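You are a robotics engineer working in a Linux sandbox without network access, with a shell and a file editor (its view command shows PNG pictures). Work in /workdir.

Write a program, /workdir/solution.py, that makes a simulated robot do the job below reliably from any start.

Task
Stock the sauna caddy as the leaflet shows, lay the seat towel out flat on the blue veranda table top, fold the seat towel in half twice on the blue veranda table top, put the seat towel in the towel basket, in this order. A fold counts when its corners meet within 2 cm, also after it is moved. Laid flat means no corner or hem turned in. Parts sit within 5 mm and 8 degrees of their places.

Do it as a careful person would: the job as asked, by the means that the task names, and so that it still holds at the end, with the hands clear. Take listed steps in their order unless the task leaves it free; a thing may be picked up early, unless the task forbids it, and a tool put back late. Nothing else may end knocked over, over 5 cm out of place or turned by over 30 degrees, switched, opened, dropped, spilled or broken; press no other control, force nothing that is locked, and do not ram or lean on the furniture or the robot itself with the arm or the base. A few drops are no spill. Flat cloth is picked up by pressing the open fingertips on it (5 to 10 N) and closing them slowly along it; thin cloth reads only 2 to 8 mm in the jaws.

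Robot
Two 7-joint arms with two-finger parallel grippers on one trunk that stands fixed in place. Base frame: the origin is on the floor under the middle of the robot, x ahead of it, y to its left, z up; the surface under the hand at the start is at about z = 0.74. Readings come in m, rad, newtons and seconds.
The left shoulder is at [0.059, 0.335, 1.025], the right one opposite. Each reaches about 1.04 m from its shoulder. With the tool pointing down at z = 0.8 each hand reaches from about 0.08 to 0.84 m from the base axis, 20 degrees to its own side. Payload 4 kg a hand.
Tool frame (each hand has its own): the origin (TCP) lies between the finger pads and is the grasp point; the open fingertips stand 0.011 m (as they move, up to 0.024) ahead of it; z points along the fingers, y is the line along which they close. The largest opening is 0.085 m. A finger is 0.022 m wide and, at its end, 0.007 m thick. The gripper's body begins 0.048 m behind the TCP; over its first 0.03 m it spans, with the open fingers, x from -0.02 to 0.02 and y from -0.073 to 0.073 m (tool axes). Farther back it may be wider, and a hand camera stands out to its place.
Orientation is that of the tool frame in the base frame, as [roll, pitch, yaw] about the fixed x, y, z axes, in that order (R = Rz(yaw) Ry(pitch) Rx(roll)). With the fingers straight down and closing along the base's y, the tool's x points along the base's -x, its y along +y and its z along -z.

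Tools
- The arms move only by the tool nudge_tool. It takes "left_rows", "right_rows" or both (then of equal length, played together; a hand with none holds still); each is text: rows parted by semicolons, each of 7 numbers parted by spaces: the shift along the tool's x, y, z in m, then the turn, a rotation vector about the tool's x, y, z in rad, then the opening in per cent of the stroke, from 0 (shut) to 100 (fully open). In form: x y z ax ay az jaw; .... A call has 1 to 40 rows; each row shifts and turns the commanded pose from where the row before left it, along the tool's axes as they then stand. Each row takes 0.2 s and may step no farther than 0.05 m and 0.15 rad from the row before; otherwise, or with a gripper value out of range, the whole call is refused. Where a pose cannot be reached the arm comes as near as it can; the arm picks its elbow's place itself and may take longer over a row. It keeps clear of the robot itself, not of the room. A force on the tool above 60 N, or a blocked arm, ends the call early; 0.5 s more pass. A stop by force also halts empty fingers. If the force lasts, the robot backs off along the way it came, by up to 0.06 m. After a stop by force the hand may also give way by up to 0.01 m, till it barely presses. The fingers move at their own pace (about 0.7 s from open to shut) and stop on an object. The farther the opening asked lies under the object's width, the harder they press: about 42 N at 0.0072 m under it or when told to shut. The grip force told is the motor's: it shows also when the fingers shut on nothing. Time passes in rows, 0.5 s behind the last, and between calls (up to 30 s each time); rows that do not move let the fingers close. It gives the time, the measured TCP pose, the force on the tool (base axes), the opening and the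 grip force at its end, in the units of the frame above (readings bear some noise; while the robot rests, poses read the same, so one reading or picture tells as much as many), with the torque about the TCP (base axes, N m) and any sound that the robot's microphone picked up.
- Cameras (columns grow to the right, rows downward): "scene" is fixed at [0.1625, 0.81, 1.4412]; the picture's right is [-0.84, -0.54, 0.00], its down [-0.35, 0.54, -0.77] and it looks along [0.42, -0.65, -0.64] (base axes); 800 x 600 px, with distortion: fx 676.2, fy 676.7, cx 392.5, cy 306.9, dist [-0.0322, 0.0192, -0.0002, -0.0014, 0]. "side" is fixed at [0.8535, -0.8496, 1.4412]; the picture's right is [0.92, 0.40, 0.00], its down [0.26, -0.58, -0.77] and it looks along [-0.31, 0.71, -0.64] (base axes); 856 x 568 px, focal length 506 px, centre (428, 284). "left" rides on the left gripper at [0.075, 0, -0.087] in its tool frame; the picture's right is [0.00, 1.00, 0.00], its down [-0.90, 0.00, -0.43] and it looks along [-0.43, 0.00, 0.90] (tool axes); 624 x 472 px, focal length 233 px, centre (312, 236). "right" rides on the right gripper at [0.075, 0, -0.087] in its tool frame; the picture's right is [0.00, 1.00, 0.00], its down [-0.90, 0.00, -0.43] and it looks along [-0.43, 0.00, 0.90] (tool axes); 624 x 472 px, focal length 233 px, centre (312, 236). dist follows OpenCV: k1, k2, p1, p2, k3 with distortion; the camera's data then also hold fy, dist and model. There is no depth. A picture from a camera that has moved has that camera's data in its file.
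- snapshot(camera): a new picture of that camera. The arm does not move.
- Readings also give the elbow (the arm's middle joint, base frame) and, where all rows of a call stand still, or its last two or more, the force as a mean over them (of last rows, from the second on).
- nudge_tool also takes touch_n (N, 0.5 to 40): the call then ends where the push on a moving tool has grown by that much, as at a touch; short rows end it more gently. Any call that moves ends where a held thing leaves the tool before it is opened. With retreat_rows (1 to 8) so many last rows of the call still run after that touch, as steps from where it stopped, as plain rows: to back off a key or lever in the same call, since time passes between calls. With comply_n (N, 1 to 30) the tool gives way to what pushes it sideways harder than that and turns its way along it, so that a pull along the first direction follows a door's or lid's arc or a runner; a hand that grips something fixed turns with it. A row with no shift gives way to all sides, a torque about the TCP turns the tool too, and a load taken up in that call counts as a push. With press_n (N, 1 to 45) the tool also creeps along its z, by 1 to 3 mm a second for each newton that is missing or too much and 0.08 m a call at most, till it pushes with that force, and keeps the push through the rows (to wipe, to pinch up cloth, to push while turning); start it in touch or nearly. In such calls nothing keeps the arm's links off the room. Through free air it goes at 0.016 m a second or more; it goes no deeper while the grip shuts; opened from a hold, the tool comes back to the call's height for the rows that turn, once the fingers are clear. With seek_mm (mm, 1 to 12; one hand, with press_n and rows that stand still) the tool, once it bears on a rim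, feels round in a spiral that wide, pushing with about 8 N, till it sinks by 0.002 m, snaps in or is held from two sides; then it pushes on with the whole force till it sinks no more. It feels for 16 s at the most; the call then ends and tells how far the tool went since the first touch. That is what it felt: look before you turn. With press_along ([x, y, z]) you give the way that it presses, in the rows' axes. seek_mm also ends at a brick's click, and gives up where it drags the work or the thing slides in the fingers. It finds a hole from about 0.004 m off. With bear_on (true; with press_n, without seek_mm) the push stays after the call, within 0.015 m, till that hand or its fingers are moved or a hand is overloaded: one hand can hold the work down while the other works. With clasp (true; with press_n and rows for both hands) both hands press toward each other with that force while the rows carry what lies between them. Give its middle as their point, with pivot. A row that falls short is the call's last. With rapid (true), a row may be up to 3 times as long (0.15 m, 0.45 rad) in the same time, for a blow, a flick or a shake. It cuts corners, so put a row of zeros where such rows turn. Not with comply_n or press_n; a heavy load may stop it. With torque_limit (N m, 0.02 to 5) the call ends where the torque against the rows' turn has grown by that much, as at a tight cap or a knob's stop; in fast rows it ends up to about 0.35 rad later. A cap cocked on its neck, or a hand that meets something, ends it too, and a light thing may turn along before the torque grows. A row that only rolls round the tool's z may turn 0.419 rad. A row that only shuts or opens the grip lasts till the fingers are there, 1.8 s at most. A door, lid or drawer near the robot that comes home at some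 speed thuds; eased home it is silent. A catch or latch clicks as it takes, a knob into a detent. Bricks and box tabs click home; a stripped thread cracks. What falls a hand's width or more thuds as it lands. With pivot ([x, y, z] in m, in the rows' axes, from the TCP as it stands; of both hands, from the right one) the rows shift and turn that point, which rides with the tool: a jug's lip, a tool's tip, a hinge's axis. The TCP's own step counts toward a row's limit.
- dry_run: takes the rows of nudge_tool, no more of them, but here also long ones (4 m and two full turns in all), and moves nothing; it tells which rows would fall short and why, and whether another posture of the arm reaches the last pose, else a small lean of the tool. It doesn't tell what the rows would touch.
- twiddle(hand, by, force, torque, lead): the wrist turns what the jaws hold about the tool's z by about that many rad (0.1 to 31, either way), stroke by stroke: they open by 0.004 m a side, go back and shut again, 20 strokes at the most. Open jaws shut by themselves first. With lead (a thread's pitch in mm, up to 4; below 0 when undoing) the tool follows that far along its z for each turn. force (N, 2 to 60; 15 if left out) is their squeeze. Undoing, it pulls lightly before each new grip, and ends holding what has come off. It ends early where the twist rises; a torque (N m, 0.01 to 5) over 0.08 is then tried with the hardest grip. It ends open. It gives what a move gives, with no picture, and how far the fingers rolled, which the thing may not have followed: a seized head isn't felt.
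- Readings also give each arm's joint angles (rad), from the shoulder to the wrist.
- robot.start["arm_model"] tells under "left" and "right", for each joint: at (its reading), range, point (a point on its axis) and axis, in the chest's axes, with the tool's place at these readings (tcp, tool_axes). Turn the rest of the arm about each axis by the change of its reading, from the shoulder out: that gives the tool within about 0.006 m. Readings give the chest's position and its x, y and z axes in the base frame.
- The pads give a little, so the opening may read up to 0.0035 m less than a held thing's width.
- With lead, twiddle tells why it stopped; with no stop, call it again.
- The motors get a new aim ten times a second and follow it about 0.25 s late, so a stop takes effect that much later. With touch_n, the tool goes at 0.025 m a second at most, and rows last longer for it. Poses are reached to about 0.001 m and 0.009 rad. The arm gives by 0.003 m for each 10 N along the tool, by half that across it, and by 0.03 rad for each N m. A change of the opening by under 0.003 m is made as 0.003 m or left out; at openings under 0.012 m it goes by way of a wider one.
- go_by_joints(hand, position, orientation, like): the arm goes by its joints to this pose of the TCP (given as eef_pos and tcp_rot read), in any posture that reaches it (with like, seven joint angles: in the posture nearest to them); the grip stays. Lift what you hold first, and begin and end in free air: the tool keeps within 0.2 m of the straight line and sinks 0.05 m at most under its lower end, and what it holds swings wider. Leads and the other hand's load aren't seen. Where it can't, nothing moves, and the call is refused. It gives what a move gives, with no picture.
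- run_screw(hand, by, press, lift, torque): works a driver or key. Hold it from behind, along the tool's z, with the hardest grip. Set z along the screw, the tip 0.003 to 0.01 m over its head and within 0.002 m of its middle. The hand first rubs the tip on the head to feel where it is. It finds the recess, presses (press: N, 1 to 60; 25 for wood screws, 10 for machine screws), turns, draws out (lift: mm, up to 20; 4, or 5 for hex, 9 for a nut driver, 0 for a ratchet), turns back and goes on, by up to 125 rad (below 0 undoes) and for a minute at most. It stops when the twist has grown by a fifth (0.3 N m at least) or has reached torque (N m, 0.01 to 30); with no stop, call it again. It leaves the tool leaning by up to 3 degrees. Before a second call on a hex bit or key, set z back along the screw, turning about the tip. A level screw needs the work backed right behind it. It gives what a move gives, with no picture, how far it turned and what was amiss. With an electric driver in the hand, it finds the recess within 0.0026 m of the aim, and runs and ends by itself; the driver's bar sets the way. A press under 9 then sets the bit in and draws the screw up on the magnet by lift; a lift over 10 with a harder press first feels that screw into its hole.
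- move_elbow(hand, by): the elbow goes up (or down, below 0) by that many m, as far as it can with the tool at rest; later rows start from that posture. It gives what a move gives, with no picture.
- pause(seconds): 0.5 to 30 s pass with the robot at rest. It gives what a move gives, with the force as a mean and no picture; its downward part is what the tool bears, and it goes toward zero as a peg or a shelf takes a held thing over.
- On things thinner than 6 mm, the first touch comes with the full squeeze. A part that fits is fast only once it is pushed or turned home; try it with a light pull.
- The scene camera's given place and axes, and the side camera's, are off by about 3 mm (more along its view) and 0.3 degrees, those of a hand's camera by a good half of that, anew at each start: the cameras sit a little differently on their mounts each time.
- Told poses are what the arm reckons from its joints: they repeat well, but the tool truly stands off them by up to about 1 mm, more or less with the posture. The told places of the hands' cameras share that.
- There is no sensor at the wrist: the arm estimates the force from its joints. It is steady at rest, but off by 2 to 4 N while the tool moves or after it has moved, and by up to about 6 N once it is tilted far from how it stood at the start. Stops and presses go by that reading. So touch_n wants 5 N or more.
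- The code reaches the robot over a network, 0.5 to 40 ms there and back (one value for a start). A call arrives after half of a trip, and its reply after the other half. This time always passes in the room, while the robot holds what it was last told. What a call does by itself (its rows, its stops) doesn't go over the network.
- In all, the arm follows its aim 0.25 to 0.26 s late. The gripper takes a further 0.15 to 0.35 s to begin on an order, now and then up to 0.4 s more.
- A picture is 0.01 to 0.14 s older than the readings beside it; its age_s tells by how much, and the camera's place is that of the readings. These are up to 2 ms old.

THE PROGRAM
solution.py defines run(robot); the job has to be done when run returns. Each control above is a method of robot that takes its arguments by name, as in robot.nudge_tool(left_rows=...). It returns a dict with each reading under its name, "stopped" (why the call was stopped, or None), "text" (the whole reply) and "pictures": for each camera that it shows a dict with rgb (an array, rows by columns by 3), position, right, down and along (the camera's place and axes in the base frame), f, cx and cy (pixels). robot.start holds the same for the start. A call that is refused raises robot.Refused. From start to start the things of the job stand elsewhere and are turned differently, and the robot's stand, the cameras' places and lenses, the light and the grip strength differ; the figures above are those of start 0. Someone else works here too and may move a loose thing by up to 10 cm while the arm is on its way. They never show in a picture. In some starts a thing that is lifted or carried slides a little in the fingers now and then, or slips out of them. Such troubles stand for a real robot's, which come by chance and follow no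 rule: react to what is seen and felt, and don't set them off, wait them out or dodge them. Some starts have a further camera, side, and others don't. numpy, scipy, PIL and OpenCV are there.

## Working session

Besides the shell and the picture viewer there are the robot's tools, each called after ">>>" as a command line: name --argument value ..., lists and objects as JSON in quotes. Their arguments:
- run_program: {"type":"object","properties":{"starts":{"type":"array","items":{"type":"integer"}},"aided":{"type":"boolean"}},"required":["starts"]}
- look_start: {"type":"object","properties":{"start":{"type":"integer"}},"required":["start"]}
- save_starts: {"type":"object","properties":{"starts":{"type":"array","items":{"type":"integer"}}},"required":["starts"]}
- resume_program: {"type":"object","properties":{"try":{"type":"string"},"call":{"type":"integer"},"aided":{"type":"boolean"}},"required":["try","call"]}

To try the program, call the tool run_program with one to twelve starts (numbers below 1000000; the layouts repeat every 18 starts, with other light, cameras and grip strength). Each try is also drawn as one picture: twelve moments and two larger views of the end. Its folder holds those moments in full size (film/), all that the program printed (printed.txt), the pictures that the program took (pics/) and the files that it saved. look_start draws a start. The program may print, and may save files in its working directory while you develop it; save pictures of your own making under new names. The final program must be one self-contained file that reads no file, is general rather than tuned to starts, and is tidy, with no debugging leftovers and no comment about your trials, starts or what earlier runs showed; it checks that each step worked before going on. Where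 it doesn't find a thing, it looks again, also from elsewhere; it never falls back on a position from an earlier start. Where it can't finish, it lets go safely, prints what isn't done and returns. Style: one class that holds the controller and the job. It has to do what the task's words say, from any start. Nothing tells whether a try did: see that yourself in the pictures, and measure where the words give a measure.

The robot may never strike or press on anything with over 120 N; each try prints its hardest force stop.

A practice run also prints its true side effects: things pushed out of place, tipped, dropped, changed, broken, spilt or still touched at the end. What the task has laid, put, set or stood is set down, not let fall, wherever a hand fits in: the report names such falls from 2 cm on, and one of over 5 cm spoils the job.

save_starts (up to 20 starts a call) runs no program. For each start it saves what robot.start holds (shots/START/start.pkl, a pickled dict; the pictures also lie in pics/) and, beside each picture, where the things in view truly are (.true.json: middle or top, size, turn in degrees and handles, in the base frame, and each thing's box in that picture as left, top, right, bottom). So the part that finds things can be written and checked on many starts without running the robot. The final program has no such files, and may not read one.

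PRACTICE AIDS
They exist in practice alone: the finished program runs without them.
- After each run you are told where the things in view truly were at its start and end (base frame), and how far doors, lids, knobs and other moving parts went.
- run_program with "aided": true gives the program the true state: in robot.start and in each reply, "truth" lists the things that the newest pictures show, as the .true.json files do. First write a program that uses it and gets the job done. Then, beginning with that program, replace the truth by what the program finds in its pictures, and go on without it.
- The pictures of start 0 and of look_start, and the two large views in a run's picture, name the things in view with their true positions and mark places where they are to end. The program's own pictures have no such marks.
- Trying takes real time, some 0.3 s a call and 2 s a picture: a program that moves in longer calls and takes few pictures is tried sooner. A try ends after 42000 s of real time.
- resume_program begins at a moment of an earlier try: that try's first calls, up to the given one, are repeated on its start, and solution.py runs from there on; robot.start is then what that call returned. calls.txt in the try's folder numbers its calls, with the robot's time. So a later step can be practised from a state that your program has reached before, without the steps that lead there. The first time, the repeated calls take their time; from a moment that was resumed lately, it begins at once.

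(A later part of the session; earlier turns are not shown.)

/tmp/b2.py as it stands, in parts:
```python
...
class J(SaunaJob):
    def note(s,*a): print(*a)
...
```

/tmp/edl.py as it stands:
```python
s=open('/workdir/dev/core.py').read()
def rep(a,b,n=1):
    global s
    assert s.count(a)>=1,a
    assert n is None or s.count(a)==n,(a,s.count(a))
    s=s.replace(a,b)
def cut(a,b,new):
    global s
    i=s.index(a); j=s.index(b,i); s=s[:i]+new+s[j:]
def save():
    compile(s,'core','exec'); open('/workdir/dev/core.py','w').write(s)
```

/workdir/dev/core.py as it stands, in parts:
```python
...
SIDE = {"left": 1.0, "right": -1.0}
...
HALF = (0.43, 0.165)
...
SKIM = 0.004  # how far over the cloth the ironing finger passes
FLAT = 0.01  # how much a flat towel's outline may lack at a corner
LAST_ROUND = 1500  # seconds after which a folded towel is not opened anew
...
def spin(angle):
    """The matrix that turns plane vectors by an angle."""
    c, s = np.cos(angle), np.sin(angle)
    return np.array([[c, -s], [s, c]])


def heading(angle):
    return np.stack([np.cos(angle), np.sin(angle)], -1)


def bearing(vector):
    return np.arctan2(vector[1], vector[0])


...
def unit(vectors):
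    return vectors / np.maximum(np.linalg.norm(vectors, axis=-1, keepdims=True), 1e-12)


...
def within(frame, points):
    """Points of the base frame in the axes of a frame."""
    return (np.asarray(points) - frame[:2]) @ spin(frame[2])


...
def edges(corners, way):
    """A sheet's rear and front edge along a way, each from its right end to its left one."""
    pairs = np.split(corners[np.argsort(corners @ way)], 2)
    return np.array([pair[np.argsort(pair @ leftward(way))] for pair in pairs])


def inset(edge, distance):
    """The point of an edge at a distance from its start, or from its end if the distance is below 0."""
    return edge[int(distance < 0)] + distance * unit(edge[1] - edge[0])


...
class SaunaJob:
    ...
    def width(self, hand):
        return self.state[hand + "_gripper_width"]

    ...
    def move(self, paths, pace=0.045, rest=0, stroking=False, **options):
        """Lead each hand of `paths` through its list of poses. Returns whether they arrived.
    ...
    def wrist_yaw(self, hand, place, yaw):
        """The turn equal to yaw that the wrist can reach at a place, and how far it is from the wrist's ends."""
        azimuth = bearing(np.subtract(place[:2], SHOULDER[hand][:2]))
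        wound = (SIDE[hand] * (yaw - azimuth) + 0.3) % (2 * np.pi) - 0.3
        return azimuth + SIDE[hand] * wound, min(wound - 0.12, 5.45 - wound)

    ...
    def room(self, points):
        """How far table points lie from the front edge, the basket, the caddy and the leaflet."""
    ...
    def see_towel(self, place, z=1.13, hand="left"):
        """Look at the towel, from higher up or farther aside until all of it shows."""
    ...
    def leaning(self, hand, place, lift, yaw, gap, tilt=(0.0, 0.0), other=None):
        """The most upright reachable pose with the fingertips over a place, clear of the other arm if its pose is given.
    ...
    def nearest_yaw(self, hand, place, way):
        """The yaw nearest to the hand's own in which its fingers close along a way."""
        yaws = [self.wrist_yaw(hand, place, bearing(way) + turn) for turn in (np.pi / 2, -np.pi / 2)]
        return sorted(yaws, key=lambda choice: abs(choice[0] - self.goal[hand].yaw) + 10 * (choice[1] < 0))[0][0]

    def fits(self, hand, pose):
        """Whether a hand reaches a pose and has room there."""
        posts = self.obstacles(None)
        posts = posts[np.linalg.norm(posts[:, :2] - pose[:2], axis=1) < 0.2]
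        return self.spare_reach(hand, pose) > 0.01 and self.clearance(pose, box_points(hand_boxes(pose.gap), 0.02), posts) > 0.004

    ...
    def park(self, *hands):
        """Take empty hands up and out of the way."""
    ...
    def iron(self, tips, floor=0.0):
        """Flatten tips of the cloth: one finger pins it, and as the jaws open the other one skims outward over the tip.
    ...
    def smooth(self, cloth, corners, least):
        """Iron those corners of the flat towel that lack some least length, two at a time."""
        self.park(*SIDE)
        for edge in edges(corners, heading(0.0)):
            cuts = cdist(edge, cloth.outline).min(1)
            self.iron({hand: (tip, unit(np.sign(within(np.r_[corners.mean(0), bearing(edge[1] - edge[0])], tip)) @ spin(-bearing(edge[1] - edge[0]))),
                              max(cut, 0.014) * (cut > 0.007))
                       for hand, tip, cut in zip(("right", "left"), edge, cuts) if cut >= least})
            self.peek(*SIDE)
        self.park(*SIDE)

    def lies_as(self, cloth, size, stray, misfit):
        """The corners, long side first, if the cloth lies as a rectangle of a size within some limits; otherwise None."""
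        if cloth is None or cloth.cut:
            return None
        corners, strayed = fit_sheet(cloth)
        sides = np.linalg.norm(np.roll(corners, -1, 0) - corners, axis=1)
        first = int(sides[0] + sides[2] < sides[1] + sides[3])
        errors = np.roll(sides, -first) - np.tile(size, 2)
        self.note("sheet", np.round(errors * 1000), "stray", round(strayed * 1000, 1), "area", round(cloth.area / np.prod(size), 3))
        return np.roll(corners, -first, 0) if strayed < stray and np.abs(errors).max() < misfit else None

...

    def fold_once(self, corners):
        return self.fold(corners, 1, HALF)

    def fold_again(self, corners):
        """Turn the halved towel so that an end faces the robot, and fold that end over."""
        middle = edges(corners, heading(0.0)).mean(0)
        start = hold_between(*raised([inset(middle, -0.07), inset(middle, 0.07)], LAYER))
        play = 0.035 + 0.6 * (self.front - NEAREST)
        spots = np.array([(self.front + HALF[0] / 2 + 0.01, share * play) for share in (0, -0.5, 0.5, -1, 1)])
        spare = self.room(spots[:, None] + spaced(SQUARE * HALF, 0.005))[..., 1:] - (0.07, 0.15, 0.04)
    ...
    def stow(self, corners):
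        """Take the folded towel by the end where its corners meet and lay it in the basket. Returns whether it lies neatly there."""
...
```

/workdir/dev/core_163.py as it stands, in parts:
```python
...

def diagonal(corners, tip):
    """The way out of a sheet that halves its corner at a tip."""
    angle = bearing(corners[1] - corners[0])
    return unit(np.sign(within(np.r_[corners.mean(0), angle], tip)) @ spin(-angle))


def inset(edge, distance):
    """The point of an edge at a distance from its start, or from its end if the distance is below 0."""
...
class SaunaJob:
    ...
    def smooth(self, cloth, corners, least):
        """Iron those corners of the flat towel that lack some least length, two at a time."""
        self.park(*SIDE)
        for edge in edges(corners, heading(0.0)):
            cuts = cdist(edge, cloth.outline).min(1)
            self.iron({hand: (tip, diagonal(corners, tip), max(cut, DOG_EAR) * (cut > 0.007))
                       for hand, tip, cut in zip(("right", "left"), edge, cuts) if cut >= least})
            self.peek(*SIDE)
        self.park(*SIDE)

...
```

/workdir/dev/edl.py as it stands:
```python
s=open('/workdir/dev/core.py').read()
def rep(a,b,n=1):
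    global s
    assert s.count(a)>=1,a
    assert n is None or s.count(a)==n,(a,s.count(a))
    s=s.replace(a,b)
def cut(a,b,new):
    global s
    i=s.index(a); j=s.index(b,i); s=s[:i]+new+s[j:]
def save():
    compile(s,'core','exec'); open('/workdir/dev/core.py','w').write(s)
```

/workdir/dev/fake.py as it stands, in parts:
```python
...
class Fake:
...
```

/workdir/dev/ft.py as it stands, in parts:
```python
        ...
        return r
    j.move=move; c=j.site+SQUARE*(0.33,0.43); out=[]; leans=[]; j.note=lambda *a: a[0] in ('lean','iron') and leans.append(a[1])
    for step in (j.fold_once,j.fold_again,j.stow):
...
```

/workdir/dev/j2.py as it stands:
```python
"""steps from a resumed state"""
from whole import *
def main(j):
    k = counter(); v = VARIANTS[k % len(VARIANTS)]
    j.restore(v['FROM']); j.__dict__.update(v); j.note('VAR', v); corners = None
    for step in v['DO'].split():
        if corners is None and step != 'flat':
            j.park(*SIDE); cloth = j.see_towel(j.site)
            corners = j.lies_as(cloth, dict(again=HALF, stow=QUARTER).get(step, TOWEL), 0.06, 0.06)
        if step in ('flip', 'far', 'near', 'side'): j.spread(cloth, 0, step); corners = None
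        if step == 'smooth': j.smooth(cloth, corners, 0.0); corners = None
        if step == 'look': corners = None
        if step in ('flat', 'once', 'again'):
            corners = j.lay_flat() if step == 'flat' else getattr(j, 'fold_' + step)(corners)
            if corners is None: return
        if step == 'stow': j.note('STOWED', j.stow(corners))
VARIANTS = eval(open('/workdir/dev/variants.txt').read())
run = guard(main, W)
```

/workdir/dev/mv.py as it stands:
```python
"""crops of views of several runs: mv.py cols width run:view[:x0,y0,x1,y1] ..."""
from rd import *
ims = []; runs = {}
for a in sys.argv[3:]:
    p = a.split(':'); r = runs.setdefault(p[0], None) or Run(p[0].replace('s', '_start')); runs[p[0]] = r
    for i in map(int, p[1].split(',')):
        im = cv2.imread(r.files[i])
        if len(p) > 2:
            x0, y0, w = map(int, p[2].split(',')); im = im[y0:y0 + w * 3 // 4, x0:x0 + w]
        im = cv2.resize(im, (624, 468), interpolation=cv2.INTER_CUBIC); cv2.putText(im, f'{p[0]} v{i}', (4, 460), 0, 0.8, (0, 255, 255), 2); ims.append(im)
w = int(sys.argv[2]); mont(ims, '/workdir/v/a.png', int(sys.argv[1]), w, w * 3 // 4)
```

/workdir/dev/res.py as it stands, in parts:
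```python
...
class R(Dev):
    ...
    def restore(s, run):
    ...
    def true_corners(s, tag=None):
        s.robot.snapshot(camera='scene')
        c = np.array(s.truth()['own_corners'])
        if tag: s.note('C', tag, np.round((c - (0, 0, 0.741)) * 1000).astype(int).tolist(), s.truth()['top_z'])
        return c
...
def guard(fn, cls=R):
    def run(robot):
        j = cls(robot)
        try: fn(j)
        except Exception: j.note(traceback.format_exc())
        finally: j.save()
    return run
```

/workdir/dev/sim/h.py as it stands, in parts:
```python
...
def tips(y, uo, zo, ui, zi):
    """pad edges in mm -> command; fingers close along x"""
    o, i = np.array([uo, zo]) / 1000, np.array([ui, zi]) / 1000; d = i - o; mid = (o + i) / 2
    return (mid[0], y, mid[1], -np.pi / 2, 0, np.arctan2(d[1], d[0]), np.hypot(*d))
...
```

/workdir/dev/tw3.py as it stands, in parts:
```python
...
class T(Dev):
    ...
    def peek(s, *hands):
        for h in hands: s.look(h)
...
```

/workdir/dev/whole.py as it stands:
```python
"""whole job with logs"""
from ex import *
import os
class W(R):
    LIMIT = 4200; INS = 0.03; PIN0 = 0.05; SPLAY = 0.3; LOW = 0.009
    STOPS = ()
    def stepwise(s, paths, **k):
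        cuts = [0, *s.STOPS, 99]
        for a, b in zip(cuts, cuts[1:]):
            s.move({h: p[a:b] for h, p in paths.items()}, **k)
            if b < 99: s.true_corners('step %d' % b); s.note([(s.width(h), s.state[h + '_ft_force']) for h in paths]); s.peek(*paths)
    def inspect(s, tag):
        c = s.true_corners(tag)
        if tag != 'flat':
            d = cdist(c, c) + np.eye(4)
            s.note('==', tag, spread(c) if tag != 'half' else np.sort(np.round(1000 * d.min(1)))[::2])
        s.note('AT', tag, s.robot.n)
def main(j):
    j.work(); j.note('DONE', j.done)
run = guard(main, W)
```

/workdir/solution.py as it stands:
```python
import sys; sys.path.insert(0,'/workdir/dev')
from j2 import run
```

>>> resume_program --try "162_start154" --call 298 --aided true

```text
start 154: the program ran to its end; ended at 766 s after 96 calls; force stops 0; side effects: none; picture: runs/165_start154/film.png
truly, at the start (base frame, m): sauna caddy middle [0.498, 0.561, 0.751], turned -101.0 degrees; brown scent bottle middle [0.639, 0.393, 0.785], turned -139.0 degrees; green scent bottle middle [0.591, 0.295, 0.785], turned -108.0 degrees; grey scent bottle middle [0.402, 0.164, 0.785], turned -139.0 degrees; foot balm pot middle [0.525, 0.304, 0.766], turned 79.0 degrees; round yellow soap middle [0.324, 0.155, 0.758], turned 179.0 degrees; round bath brush middle [0.399, 0.316, 0.773], turned -123.0 degrees; berry cordial can middle [0.546, 0.378, 0.786], turned -71.0 degrees; berry cordial can middle [0.608, 0.161, 0.786], turned -18.0 degrees; seat towel middle [0.465, 0.053, 0.761], its own corners [[0.469, 0.169, 0.741], [0.53, 0.02, 0.741], [0.432, -0.065, 0.741], [0.41, 0.116, 0.743]], 24% lying open; blue veranda table top top [0.62, 0.1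, 0.74], turned -90.0 degrees; towel basket top [0.557, -0.292, 0.745], turned -90.0 degrees; towel basket middle [0.557, -0.292, 0.76], turned -90.0 degrees; sauna caddy leaflet middle [0.821, 0.381, 0.873], turned -93.0 degrees
truly, at the end (base frame, m): sauna caddy middle [0.498, 0.561, 0.751], turned -101.0 degrees; brown scent bottle middle [0.547, 0.586, 0.793], turned -124.0 degrees; green scent bottle middle [0.534, 0.517, 0.793], turned -122.0 degrees; grey scent bottle middle [0.473, 0.602, 0.793], turned -139.0 degrees; foot balm pot middle [0.458, 0.533, 0.774], turned 78.0 degrees; round yellow soap middle [0.396, 0.617, 0.766], turned 180.0 degrees; round bath brush middle [0.383, 0.548, 0.781], turned -105.0 degrees; berry cordial can middle [0.61, 0.502, 0.794], turned -71.0 degrees; berry cordial can middle [0.624, 0.571, 0.794], turned -17.0 degrees; seat towel middle [0.562, -0.294, 0.749], its own corners [[0.465, -0.375, 0.759], [0.455, -0.37, 0.746], [0.457, -0.371, 0.75], [0.48, -0.36, 0.75]], 27% lying open; blue veranda table top top [0.62, 0.1, 0.74], turned -90.0 degrees; towel basket top [0.557, -0.292, 0.745], turned -90.0 degrees; towel basket middle [0.557, -0.292, 0.76], turned -90.0 degrees
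```

```bash
cd /workdir; tail -n +17 runs/165_start154/log.txt | cut -c1-200 | grep -v "T round\|AT "; cd dev; python3 mv.py 4 450 164s154:2,4,8,10:212,150,200 165s154:2,4,8,10:212,150,200 165s154:16,18,20,22:212,150,200
```

```text
[15 v1 t629 r58] STEP fold 2
[15 v1 t629 r58] seen [[286.0, -81.0], [716.0, -81.0], [716.0, 84.0], [286.0, 84.0]]
[20 v1 t647 r72] level left -0.0034
[21 v1 t649 r78] level right -0.0033
[23 v1 t651 r86] C pulled [[258, 83, 0], [694, 82, 0], [691, 83, 8], [262, 73, 17]] 0.758
[26 v3 t657 r110] scooped [0.0024, 0.0024] None
[27 v3 t657 r111] C scooped [[283, 81, 33], [693, 82, 0], [690, 83, 8], [292, 70, 18]] 0.774
[29 v5 t657 r112] aim [[259.0, -81.0], [689.0, -81.0], [688.0, 84.0], [259.0, 84.0]] [ 0.292  -0.0062  0.02    1.5708  0.121   0.39    0.      0.    ]
[32 v7 t661 r137] raw [3. 3.]
[33 v7 t661 r138] C over [[607, 85, 108], [693, 82, 0], [690, 84, 8], [609, 71, 92]] 0.852
[33 v7 t661 r138] slip [[4.0, -3.0], [4.0, -3.0]] spare [4. 4.] free [185. 185.]
[34 v7 t664 r153] lean 1.0 [0.0024, 0.0024] [ 0.6703 -0.009   0.0138  1.5708  0.1271 -0.55    0.3    -0.    ]
[35 v7 t664 r154] C down [[674, 83, 24], [693, 82, 0], [690, 83, 9], [671, 66, 11]] 0.775
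[40 v9 t667 r170] C let right [[675, 87, 22], [693, 82, 0], [690, 83, 10], [671, 70, 9]] 0.773
[43 v9 t670 r183] C let left [[683, 87, 20], [693, 82, 0], [691, 83, 4], [677, 71, 3]] 0.761
[50 v12 t682 r195] C quarter [[683, 87, 20], [693, 82, 0], [691, 83, 4], [677, 71, 3]] 0.761
[50 v12 t682 r195] == quarter 24
[50 v12 t682 r195] sheet [ 3.  9. -1.  3.] stray 2.9 area 1.06
[50 v12 t682 r195] STEP stow
[53 v13 t688 r199] basket now [ 2. -1. 14.] 0.88
[56 v13 t694 r210] level right -0.0008
[61 v14 t709 r250] C moved [[324, -83, 20], [314, -79, 0], [317, -80, 4], [331, -67, 3]] 0.761
[61 v14 t709 r250] == moved 24
[61 v14 t709 r250] sheet [3. 4. 6. 9.] stray 6.9 area 1.078
[61 v14 t709 r250] mismatch 0.5105654943558672
[61 v14 t709 r250] seen [[316.0, -83.0], [531.0, -81.0], [530.0, 84.0], [315.0, 82.0]]
[66 v14 t726 r259] level left -0.0082
[67 v14 t728 r266] level right -0.0055
[69 v14 t730 r272] C pulled [[268, -82, 23], [258, -79, -1], [260, -81, 3], [275, -68, 4]] 0.764
[72 v16 t736 r293] scooped [0.004, 0.004] None
[73 v16 t736 r294] C scooped [[269, -83, 32], [268, -78, 28], [268, -79, 31], [276, -68, 15]] 0.773
[77 v18 t743 r323] C hung [[674, -371, 271], [671, -366, 268], [672, -367, 270], [673, -356, 253]] 1.014
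[81 v20 t748 r348] C down [[479, -373, 38], [477, -368, 34], [477, -370, 37], [485, -359, 20]] 0.779
[86 v22 t751 r365] C let left [[479, -373, 38], [478, -368, 34], [478, -370, 37], [485, -359, 21]] 0.779
[89 v22 t754 r375] C let right [[465, -375, 18], [455, -370, 5], [457, -371, 9], [480, -360, 9]] 0.762
[96 v25 t766 r384] C stowed [[465, -375, 18], [455, -370, 5], [457, -371, 9], [480, -360, 9]] 0.762
[96 v25 t766 r384] == stowed 27
[96 v25 t766 r384] sheet [2. 7. 4. 7.] stray 8.0 area 1.068
[96 v25 t766 r384] mismatch 0.4856351580291193
[96 v25 t766 r384] inside [[-102.0, -84.0], [118.0, 91.0]]
[96 v25 t766 r384] STOWED True
```

```bash
cd /workdir/dev; cp core.py core_165.py; cp core_162.py core.py; cat > e_.py <<'EOF'
from edl import *
rep('''def inset(edge, distance):''', '''def diagonal(corners, tip):
    """The way out of a sheet that halves its corner at a tip."""
    angle = bearing(corners[1] - corners[0])
    return unit(np.sign(within(np.r_[corners.mean(0), angle], tip)) @ spin(-angle))


def inset(edge, distance):''')
rep('''            self.iron({hand: (tip, unit(np.sign(within(np.r_[corners.mean(0), bearing(edge[1] - edge[0])], tip)) @ spin(-bearing(edge[1] - edge[0]))),
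                              max(cut, 0.014) * (cut > 0.007))
''', '''            self.iron({hand: (tip, diagonal(corners, tip), max(cut, DOG_EAR) * (cut > 0.007))
''')
rep('''FLAT = 0.01 ''', '''DOG_EAR = 0.014  # how far inside its tip a corner kinks
PEEL = ((0.0, 0.0), (0.02, 0.025), (0.045, 0.042), (0.08, 0.035), (0.105, 0.01))  # how far inward and up it is led to undo that
FLAT = 0.01 ''')
rep('''    def lies_as(self, cloth, size, stray, misfit):''', '''    def peel_way(self, hand, tip, way, lift):
        """The poses in which a hand leads a tip back over the cloth, beginning at a height; None where it has no room."""
        for swerve, turn in product((0.0, 0.3, -0.3), (0.0, np.pi)):
            yaw, slack = self.wrist_yaw(hand, tip, self.nearest_yaw(hand, tip, way @ spin(swerve)) + turn)
            poses = [self.leaning(hand, tip - (DOG_EAR + inward) * way, lift + rise, yaw, gap)
                     for inward, rise, gap in [(0, 0.08, 0.04), (0, 0, 0.04)] + [(*step, 0.0) for step in PEEL]]
            if slack > 0.2 and all(self.fits(hand, pose) for pose in poses[1:]):
                return poses
        return None

    def uncurl(self, corners, tips, lift):
        """Shut the jaws just over each hand's corner of the folded towel. A tip that stands up between them is bent the other way."""
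        ways = {hand: self.peel_way(hand, tip, diagonal(corners, tip), lift) for hand, tip in tips.items()}
        ways = {hand: poses for hand, poses in ways.items() if poses}
        self.note("uncurl", list(ways))
        if not ways or not self.move({hand: poses[:2] for hand, poses in ways.items()}, rest=1):
            return
        self.peek(*ways)
        self.move({hand: poses[2:3] for hand, poses in ways.items()}, rest=3)
        self.note("nipped", [self.width(hand) for hand in ways])
        self.true_corners("nipped")
        self.peek(*ways)
        held = {hand: poses[3:] for hand, poses in ways.items()}
        if held:
            self.move(held, pace=0.015, rest=2, stroking=True)
            self.true_corners("peeled")
            self.peek(*ways)
            self.move({hand: ways[hand][-2:1:-1] for hand in held}, pace=0.015, stroking=True)
        self.move({hand: poses[1:2] for hand, poses in ways.items()}, rest=2)
        self.move({hand: poses[:1] for hand, poses in ways.items()})
        self.peek(*ways)

    def lies_as(self, cloth, size, stray, misfit):''')
rep('''    def fold_once(self, corners):
        return self.fold(corners, 1, HALF)
''', '''    def fold_once(self, corners):
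        """Fold a long hem over and uncurl its corners, for the next fold would tuck in one that stands up."""
        corners = self.fold(corners, 1, HALF)
        if corners is not None:
            self.park(*SIDE)
            self.uncurl(corners, dict(zip(("right", "left"), edges(corners, heading(0.0))[1])), 0.01)
            self.inspect("half")
        return corners
''')
save()
EOF
python3 e_.py; cat > j3.py <<'EOF'
"""uncurl the half, fold again, stow"""
from whole import *
V = eval(open('/workdir/dev/variants.txt').read())[0]
core.LAST_ROUND = 0
def main(j):
    j.restore(V['FROM']); j.twist = {'left': 0.0, 'right': -np.pi}
    corners = j.lies_as(j.see_towel(np.array([j.front + 0.235, j.site[1]]), 1.05), HALF, 0.06, 0.06); j.inspect('half')
    fold = j.fold; j.fold = lambda *a: corners
    j.fold_once(corners); j.fold = fold
    if not V.get('ON'): return
    corners = j.fold_again(corners)
    if corners is None: return
    j.note('STOWED', j.stow(corners))
run = guard(main, W)
EOF
sed -i "s/('lean','iron')/('lean','uncurl')/" ft.py; echo "[dict(FROM='../dev/x154')]" > variants.txt; python3 ft.py ../dev/x154 && python3 -c "import j3" && cd .. && printf "import sys; sys.path.insert(0,'/workdir/dev')\nfrom j3 import run\n" > solution.py; cd /workdir; for d in runs/1[4-6][0-9]_start*; do [ -f $d/log.txt ] && grep -h "C half" $d/log.txt | sed -n '1~2p' | python3 -c "
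import sys,re,numpy as np
for l in sys.stdin:
    c=np.array(eval(re.search(r'\[\[.*\]\]',l)[0])); c=c[np.argsort(-c[:,1])]; o=[]
    for p in (c[:2],c[2:]):
        p=p[np.argsort(p[:,2])]; o.append('%3d %3d z %2d %2d'%(*(p[1]-p[0])[:2],p[0,2],p[1,2]))
    print('$d'[5:],' | '.join(o))"; done | grep -v start58 | column -c 200
```

```text
../dev/x154 L0 0.274 y 0.0 [1.0, ['right', 'left'], 1.0] [  79  203   -7 -626    9] [  26  155   12 -514   12] [  26  173   12 -512    5]bash: column: command not found
```

```bash
cd /workdir; cat solution.py; cat > dev/hz.py <<'EOF'
import sys,re,glob,numpy as np
for f in sorted(glob.glob('/workdir/runs/1[3-5][0-9]_start*/log.txt')):
    if 'start58' in f: continue
    seen=True; line=''
    for l in open(f):
        if 'STEP fold 1' in l:
            seen=False
            if line: print(line); line=''
        if 'C half' in l and not seen:
            seen=True
            c=np.array(eval(re.search(r'\[\[.*\]\]',l)[0])); c=c[np.argsort(-c[:,1])]; o=[]
            for p in (c[:2],c[2:]):
                p=p[np.argsort(p[:,2])]; o.append('%3d %3d z %2d %2d'%(*(p[1]-p[0])[:2],p[0,2],p[1,2]))
            line=f.split('/')[3].replace('_start','s').ljust(9)+' | '.join(o)
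        if line and 'C quarter' in l:
            c=np.array(eval(re.search(r'\[\[.*\]\]',l)[0])); line+=' qz '+str(sorted(c[:,2].tolist()))
        m=re.search(r'== (quarter|stowed) (\d+)',l)
        if m and line: line+=' '+m[1][0]+m[2]
    if line: print(line)
EOF
python3 dev/hz.py
```

```text
import sys; sys.path.insert(0,'/workdir/dev')
from j3 import run
141s105   -2   3 z  1  2 |  -5   5 z  4  7 qz [4, 6, 30, 44] q47 s21
141s106   -3  -2 z  5 14 |   2   2 z  0  1 qz [0, 0, 1, 9] q14 s12
141s107    1 -25 z  0  4 | -38 -24 z  9 17
141s107   -2  -4 z  0 13 |   1  -9 z  8 10 qz [1, 2, 2, 3] q13 s16
141s90     0   5 z  1  3 |   0   8 z  0  5 qz [0, 1, 4, 7] q16 s14
141s92    -4  -3 z  3  4 | -12  -1 z 18 20 qz [5, 10, 10, 11] q23 s25
141s93    -7  -1 z  2 13 |   0  -3 z  0  3 qz [0, 2, 3, 16] q17
141s93    -6  -1 z  0 11 |   2   3 z  0  2 qz [0, 0, 1, 8] q12 s33
141s95    -4   0 z  0  1 |   1   7 z  0  1 qz [0, 1, 9, 14] q14 s16
141s98     1   6 z 11 13 |   0   1 z  0  2 qz [0, 2, 7, 8] q15 s17
150s0     -8   6 z  0  3 |   2   0 z  2  4 qz [0, 2, 3, 7] q11 s90
150s0     -6   5 z  8 14 |  -1   2 z  0 14 qz [0, 0, 2, 4] q26 s14
150s101    2   0 z  0  2 |   1   2 z  0 10 qz [0, 6, 9, 11] q17 s15
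150s101   -1  -6 z  0  3 | -11  13 z  0  2 qz [0, 1, 16, 20] q22 s21
150s101   -2   1 z  0  7 |  12 -11 z  3  5 qz [0, 1, 22, 29] q36 s31
150s105   -2   0 z  0 11 |  -1   1 z  1  9 qz [0, 5, 6, 7] q8 s12
150s105   -8   7 z  5  8 |   2   1 z  6  7 qz [1, 2, 9, 11] q36
150s109   -2  -2 z  0  2 |  -3  -6 z  9 11 qz [5, 5, 8, 9] q7 s5
150s109   -4   0 z  0  5 | -18  -1 z  0 27 qz [0, 1, 2, 12] q20 s25
150s109    9  -7 z 10 11 |  -2  15 z  2 20 qz [0, 1, 9, 12] q25 s16
150s114    7   1 z  0  1 |   0   0 z  0  2 qz [0, 2, 7, 10] q18 s20
150s114  -21  -1 z  8 10 |   4   4 z  0  5 qz [0, 3, 5, 5] q13 s12
150s114  -11 -14 z  0  2 |   0  -1 z  0 11 qz [0, 6, 7, 8] q27 s24
150s121   -7   3 z  0  6 |  -4  -2 z  2  3 qz [0, 1, 3, 14] q16 s17
150s4      2  -2 z  5  6 |   2  -2 z  0  2 qz [0, 2, 28, 40] q60
150s4    -17 -34 z  1  2 |   8   0 z 14 18
150s92    -3  -1 z  0  2 |   4  -3 z  0  1 qz [0, 1, 4, 5] q14 s15
150s92    -8   6 z  2 18 |  -3   4 z  7 10 qz [3, 4, 11, 13] q20
150s99    -1  -6 z  0  6 |  -3  -6 z  4  5 qz [4, 6, 7, 9] q13 s10
150s99     1   2 z  0  5 |  -4   1 z  1 14 qz [0, 4, 6, 15] q15 s14
152s126    1   6 z  0 11 |   0  -1 z  3  5 qz [2, 3, 4, 4] q16 s20
152s128    4  -7 z  0  0 |   3  -1 z  4  6 qz [0, 2, 4, 6] q12 s12
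152s129   -7  -6 z  0 16 |   2  -5 z  0  6 qz [0, 1, 3, 9] q10 s12
152s130   11 -16 z  0 15 |   0  -8 z  0  3 qz [0, 0, 5, 8] q14 s34
152s132    2 -12 z  0  8 |   3  -6 z  9 10 qz [0, 1, 7, 9] q10 s15
152s133    2   2 z  6  9 |  -3   2 z  1  7 qz [1, 2, 3, 5] q10 s20
152s138    3  -9 z  0 10 |   3 -13 z 10 13 qz [0, 0, 1, 5] q10 s17
152s140   -3   2 z  5  6 |   4   5 z  0  1 qz [0, 1, 4, 5] q19 s11
152s141    2   5 z  0  7 |   2  -2 z  1  3 qz [1, 2, 4, 8] q17 s19
152s142    0   1 z  0  2 |   3   7 z  8 12 qz [7, 7, 9, 10] q9
152s143   -4   2 z  0  2 |   0  -2 z  6 12 qz [2, 4, 5, 8] q12 s11
```

>>> resume_program --try "162_start154" --call 298 --aided true

```text
start 154: the program ran to its end; ended at 617 s after 21 calls; force stops 0; side effects: none; picture: runs/166_start154/film.png
truly, at the start (base frame, m): sauna caddy middle [0.498, 0.561, 0.751], turned -101.0 degrees; brown scent bottle middle [0.639, 0.393, 0.785], turned -139.0 degrees; green scent bottle middle [0.591, 0.295, 0.785], turned -108.0 degrees; grey scent bottle middle [0.402, 0.164, 0.785], turned -139.0 degrees; foot balm pot middle [0.525, 0.304, 0.766], turned 79.0 degrees; round yellow soap middle [0.324, 0.155, 0.758], turned 179.0 degrees; round bath brush middle [0.399, 0.316, 0.773], turned -123.0 degrees; berry cordial can middle [0.546, 0.378, 0.786], turned -71.0 degrees; berry cordial can middle [0.608, 0.161, 0.786], turned -18.0 degrees; seat towel middle [0.465, 0.053, 0.761], its own corners [[0.469, 0.169, 0.741], [0.53, 0.02, 0.741], [0.432, -0.065, 0.741], [0.41, 0.116, 0.743]], 24% lying open; blue veranda table top top [0.62, 0.1, 0.74], turned -90.0 degrees; towel basket top [0.557, -0.292, 0.745], turned -90.0 degrees; towel basket middle [0.557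, -0.292, 0.76], turned -90.0 degrees; sauna caddy leaflet middle [0.821, 0.381, 0.873], turned -93.0 degrees
truly, at the end (base frame, m): sauna caddy middle [0.498, 0.561, 0.751], turned -101.0 degrees; brown scent bottle middle [0.547, 0.586, 0.793], turned -124.0 degrees; green scent bottle middle [0.534, 0.517, 0.793], turned -122.0 degrees; grey scent bottle middle [0.473, 0.602, 0.793], turned -139.0 degrees; foot balm pot middle [0.458, 0.533, 0.774], turned 78.0 degrees; round yellow soap middle [0.396, 0.617, 0.766], turned 180.0 degrees; round bath brush middle [0.383, 0.548, 0.781], turned -105.0 degrees; berry cordial can middle [0.61, 0.502, 0.794], turned -71.0 degrees; berry cordial can middle [0.624, 0.571, 0.794], turned -17.0 degrees; seat towel middle [0.518, 0.091, 0.742], its own corners [[0.595, 0.308, 0.741], [0.6, -0.125, 0.741], [0.601, -0.122, 0.748], [0.587, 0.303, 0.759]], 51% lying open; blue veranda table top top [0.62, 0.1, 0.74], turned -90.0 degrees; towel basket top [0.557, -0.292, 0.745], turned -90.0 degrees; towel basket middle [0.557, -0.292, 0.76], turned -90.0 degrees; sauna caddy leaflet middle [0.821, 0.381, 0.873], turned -93.0 degrees
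```

```bash
cd /workdir; tail -n +8 runs/166_start154/log.txt | cut -c1-200 | grep -v "T round\|AT "; cd dev; python3 mv.py 4 450 166s154:2,4,6,8:212,170,200 166s154:1,3,5,7:212,170,200
```

```text
[3 v0 t600 r3] C half [[595, 308, 0], [600, -125, 0], [601, -122, 8], [588, 303, 15]] 0.756
[3 v0 t600 r3] == half [ 9. 17.]
[4 v0 t602 r4] uncurl ['right', 'left']
[8 v2 t608 r14] nipped [0.0, 0.0012]
[9 v2 t608 r15] C nipped [[595, 308, 0], [600, -125, 0], [601, -122, 8], [586, 300, 15]] 0.756
[13 v4 t612 r30] C peeled [[595, 308, 0], [600, -125, 0], [601, -122, 8], [511, 225, 27]] 0.768
[21 v8 t617 r47] C half [[595, 308, 0], [600, -125, 0], [601, -122, 7], [587, 303, 18]] 0.759
[21 v8 t617 r47] == half [ 8. 20.]
```

View /workdir/v/a.png

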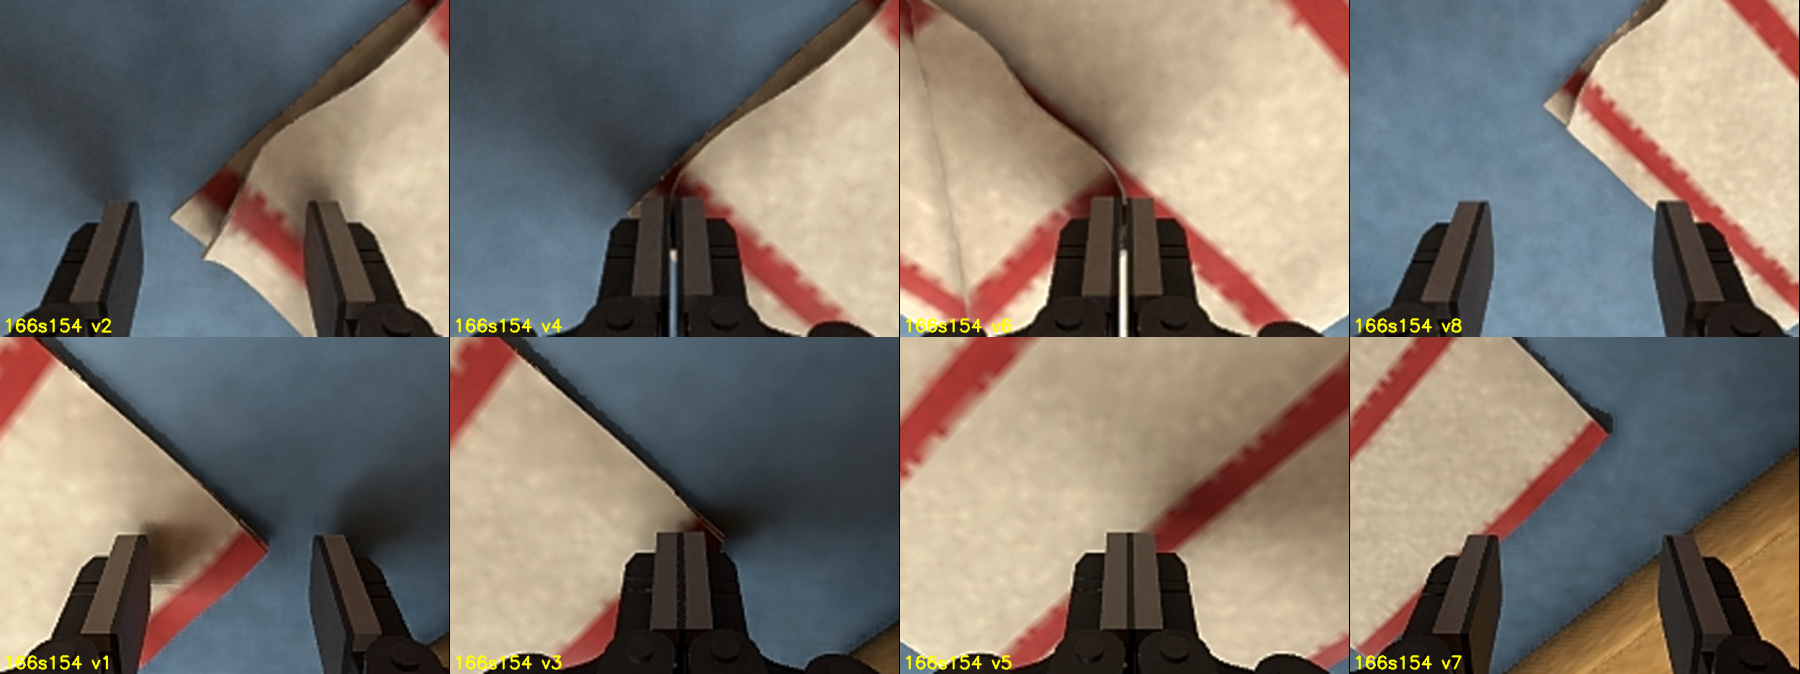

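```bash
cd /workdir/dev; cat > j4.py <<'EOF'
"""variants of uncurling"""
from whole import *
def main(j):
    j.restore('../dev/x154'); j.twist = {'left': 0.0, 'right': -np.pi}
    corners = j.lies_as(j.see_towel(np.array([j.front + 0.235, j.site[1]]), 1.05), HALF, 0.06, 0.06)
    tip = edges(corners, heading(0.0))[1][1]; way = diagonal(corners, tip); h = 'left'
    yaw = j.peel_way(h, tip, way, 0.01)[0].yaw
    def P(u, z, gap=0.0, lean=0.0): return j.leaning(h, tip - (DOG_EAR + u / 1000) * way, z / 1000, yaw, gap, -lean * way)
    def go(*steps, **k): j.go(h, *(P(*s) for s in steps), stroking=True, **k)
    def nip():
        go((0, 60, .04), (0, 10, .04)); go((0, 10), rest=3); j.note('nip', j.width(h)); return j.width(h) > 0.0006
    for name in 'AB':
        if not nip(): go((0, 10, .04), (0, 60, .04)); break
        if name == 'A':
            go((20, 35), (45, 52), (80, 45), (105, 16), pace=0.015, rest=1); j.true_corners('peeled')
            go((80, 45), (45, 52), (20, 35), (0, 10), pace=0.015)
        else:
            go((20, 35), (45, 52), (80, 45, 0, .3), (100, 12, 0, .7), pace=0.015, rest=15); j.true_corners('peeled'); j.peek(h)
            go((80, 45, 0, .3), (45, 52), (15, 33, 0, -.2), (-3, 11, 0, -.5), pace=0.015)
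        lean = -.5 * (name == 'B')
        go((-3, 10, .022, lean), rest=2); j.true_corners('opened'); j.peek(h)
        go((-14, 7, .022, lean), (-24, 3, .022, lean), pace=0.006, rest=1); j.true_corners('swept'); j.peek(h)
        go((-24, 25, .022, lean), (-10, 40, .04), rest=1); j.true_corners('left ' + name); j.peek(h)
run = guard(main, W)
EOF
python3 - <<'EOF' && cd .. && printf "import sys; sys.path.insert(0,'/workdir/dev')\nfrom j4 import run\n" > solution.py
from fake import *
import j4, os
from whole import W
os.chdir('/tmp')
j=W(Fake()); j.true_corners=lambda *a:0; j.peek=lambda *a:0; j.see_towel=lambda *a:0; j.width=lambda h:.001
j.lies_as=lambda *a:np.array([.515,.09])+SQUARE*(.165,.43)
j4.main(j); print('ok', j.robot.n)
EOF
```

```text
ok 14
```

>>> resume_program --try "162_start154" --call 298 --aided true

```text
start 154: the program ran to its end; ended at 633 s after 31 calls; force stops 0; side effects: none; picture: runs/167_start154/film.png
truly, at the start (base frame, m): sauna caddy middle [0.498, 0.561, 0.751], turned -101.0 degrees; brown scent bottle middle [0.639, 0.393, 0.785], turned -139.0 degrees; green scent bottle middle [0.591, 0.295, 0.785], turned -108.0 degrees; grey scent bottle middle [0.402, 0.164, 0.785], turned -139.0 degrees; foot balm pot middle [0.525, 0.304, 0.766], turned 79.0 degrees; round yellow soap middle [0.324, 0.155, 0.758], turned 179.0 degrees; round bath brush middle [0.399, 0.316, 0.773], turned -123.0 degrees; berry cordial can middle [0.546, 0.378, 0.786], turned -71.0 degrees; berry cordial can middle [0.608, 0.161, 0.786], turned -18.0 degrees; seat towel middle [0.465, 0.053, 0.761], its own corners [[0.469, 0.169, 0.741], [0.53, 0.02, 0.741], [0.432, -0.065, 0.741], [0.41, 0.116, 0.743]], 24% lying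 open; blue veranda table top top [0.62, 0.1, 0.74], turned -90.0 degrees; towel basket top [0.557, -0.292, 0.745], turned -90.0 degrees; towel basket middle [0.557, -0.292, 0.76], turned -90.0 degrees; sauna caddy leaflet middle [0.821, 0.381, 0.873], turned -93.0 degrees
truly, at the end (base frame, m): sauna caddy middle [0.498, 0.561, 0.751], turned -101.0 degrees; brown scent bottle middle [0.547, 0.586, 0.793], turned -124.0 degrees; green scent bottle middle [0.534, 0.517, 0.793], turned -122.0 degrees; grey scent bottle middle [0.473, 0.602, 0.793], turned -139.0 degrees; foot balm pot middle [0.458, 0.533, 0.774], turned 78.0 degrees; round yellow soap middle [0.396, 0.617, 0.766], turned 180.0 degrees; round bath brush middle [0.383, 0.548, 0.781], turned -105.0 degrees; berry cordial can middle [0.61, 0.502, 0.794], turned -71.0 degrees; berry cordial can middle [0.624, 0.571, 0.794], turned -17.0 degrees; seat towel middle [0.518, 0.092, 0.742], its own corners [[0.597, 0.31, 0.741], [0.6, -0.125, 0.741], [0.601, -0.122, 0.749], [0.595, 0.31, 0.75]], 50% lying open; blue veranda table top top [0.62, 0.1, 0.74], turned -90.0 degrees; towel basket top [0.557, -0.292, 0.745], turned -90.0 degrees; sauna caddy leaflet middle [0.821, 0.381, 0.873], turned -93.0 degrees; towel basket middle [0.557, -0.292, 0.76], turned -90.0 degrees
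```

```bash
cd /workdir; tail -n +8 runs/167_start154/log.txt | cut -c1-200 | grep -v "T round\|AT "; cd dev; python3 mv.py 4 450 167s154:1,2,3:212,170,200; python3 mv.py 4 450 167s154:1,2,3,4,5,6,7:212,170,200
```

```text
[4 v0 t606 r8] nip 0.0012
[6 v0 t609 r20] C peeled [[595, 308, 0], [600, -125, 0], [601, -122, 8], [510, 225, 22]] 0.763
[9 v0 t613 r32] C opened [[595, 308, 0], [600, -125, 0], [601, -122, 8], [586, 304, 19]] 0.76
[12 v1 t615 r37] C swept [[595, 309, 0], [600, -125, 0], [601, -122, 8], [594, 308, 1]] 0.749
[15 v2 t616 r42] C left A [[595, 308, 0], [600, -125, 0], [601, -122, 8], [588, 305, 17]] 0.758
[18 v3 t619 r45] nip 0.0012
[20 v3 t625 r68] C peeled [[595, 309, 0], [600, -125, 0], [601, -122, 8], [517, 234, 21]] 0.762
[24 v4 t630 r86] C opened [[597, 309, 0], [600, -125, 0], [601, -122, 8], [594, 310, 11]] 0.752
[27 v5 t631 r92] C swept [[597, 311, 0], [600, -125, 0], [601, -122, 8], [597, 312, 1]] 0.749
[30 v6 t633 r97] C left B [[597, 310, 0], [600, -125, 0], [601, -122, 8], [595, 310, 9]] 0.75
```

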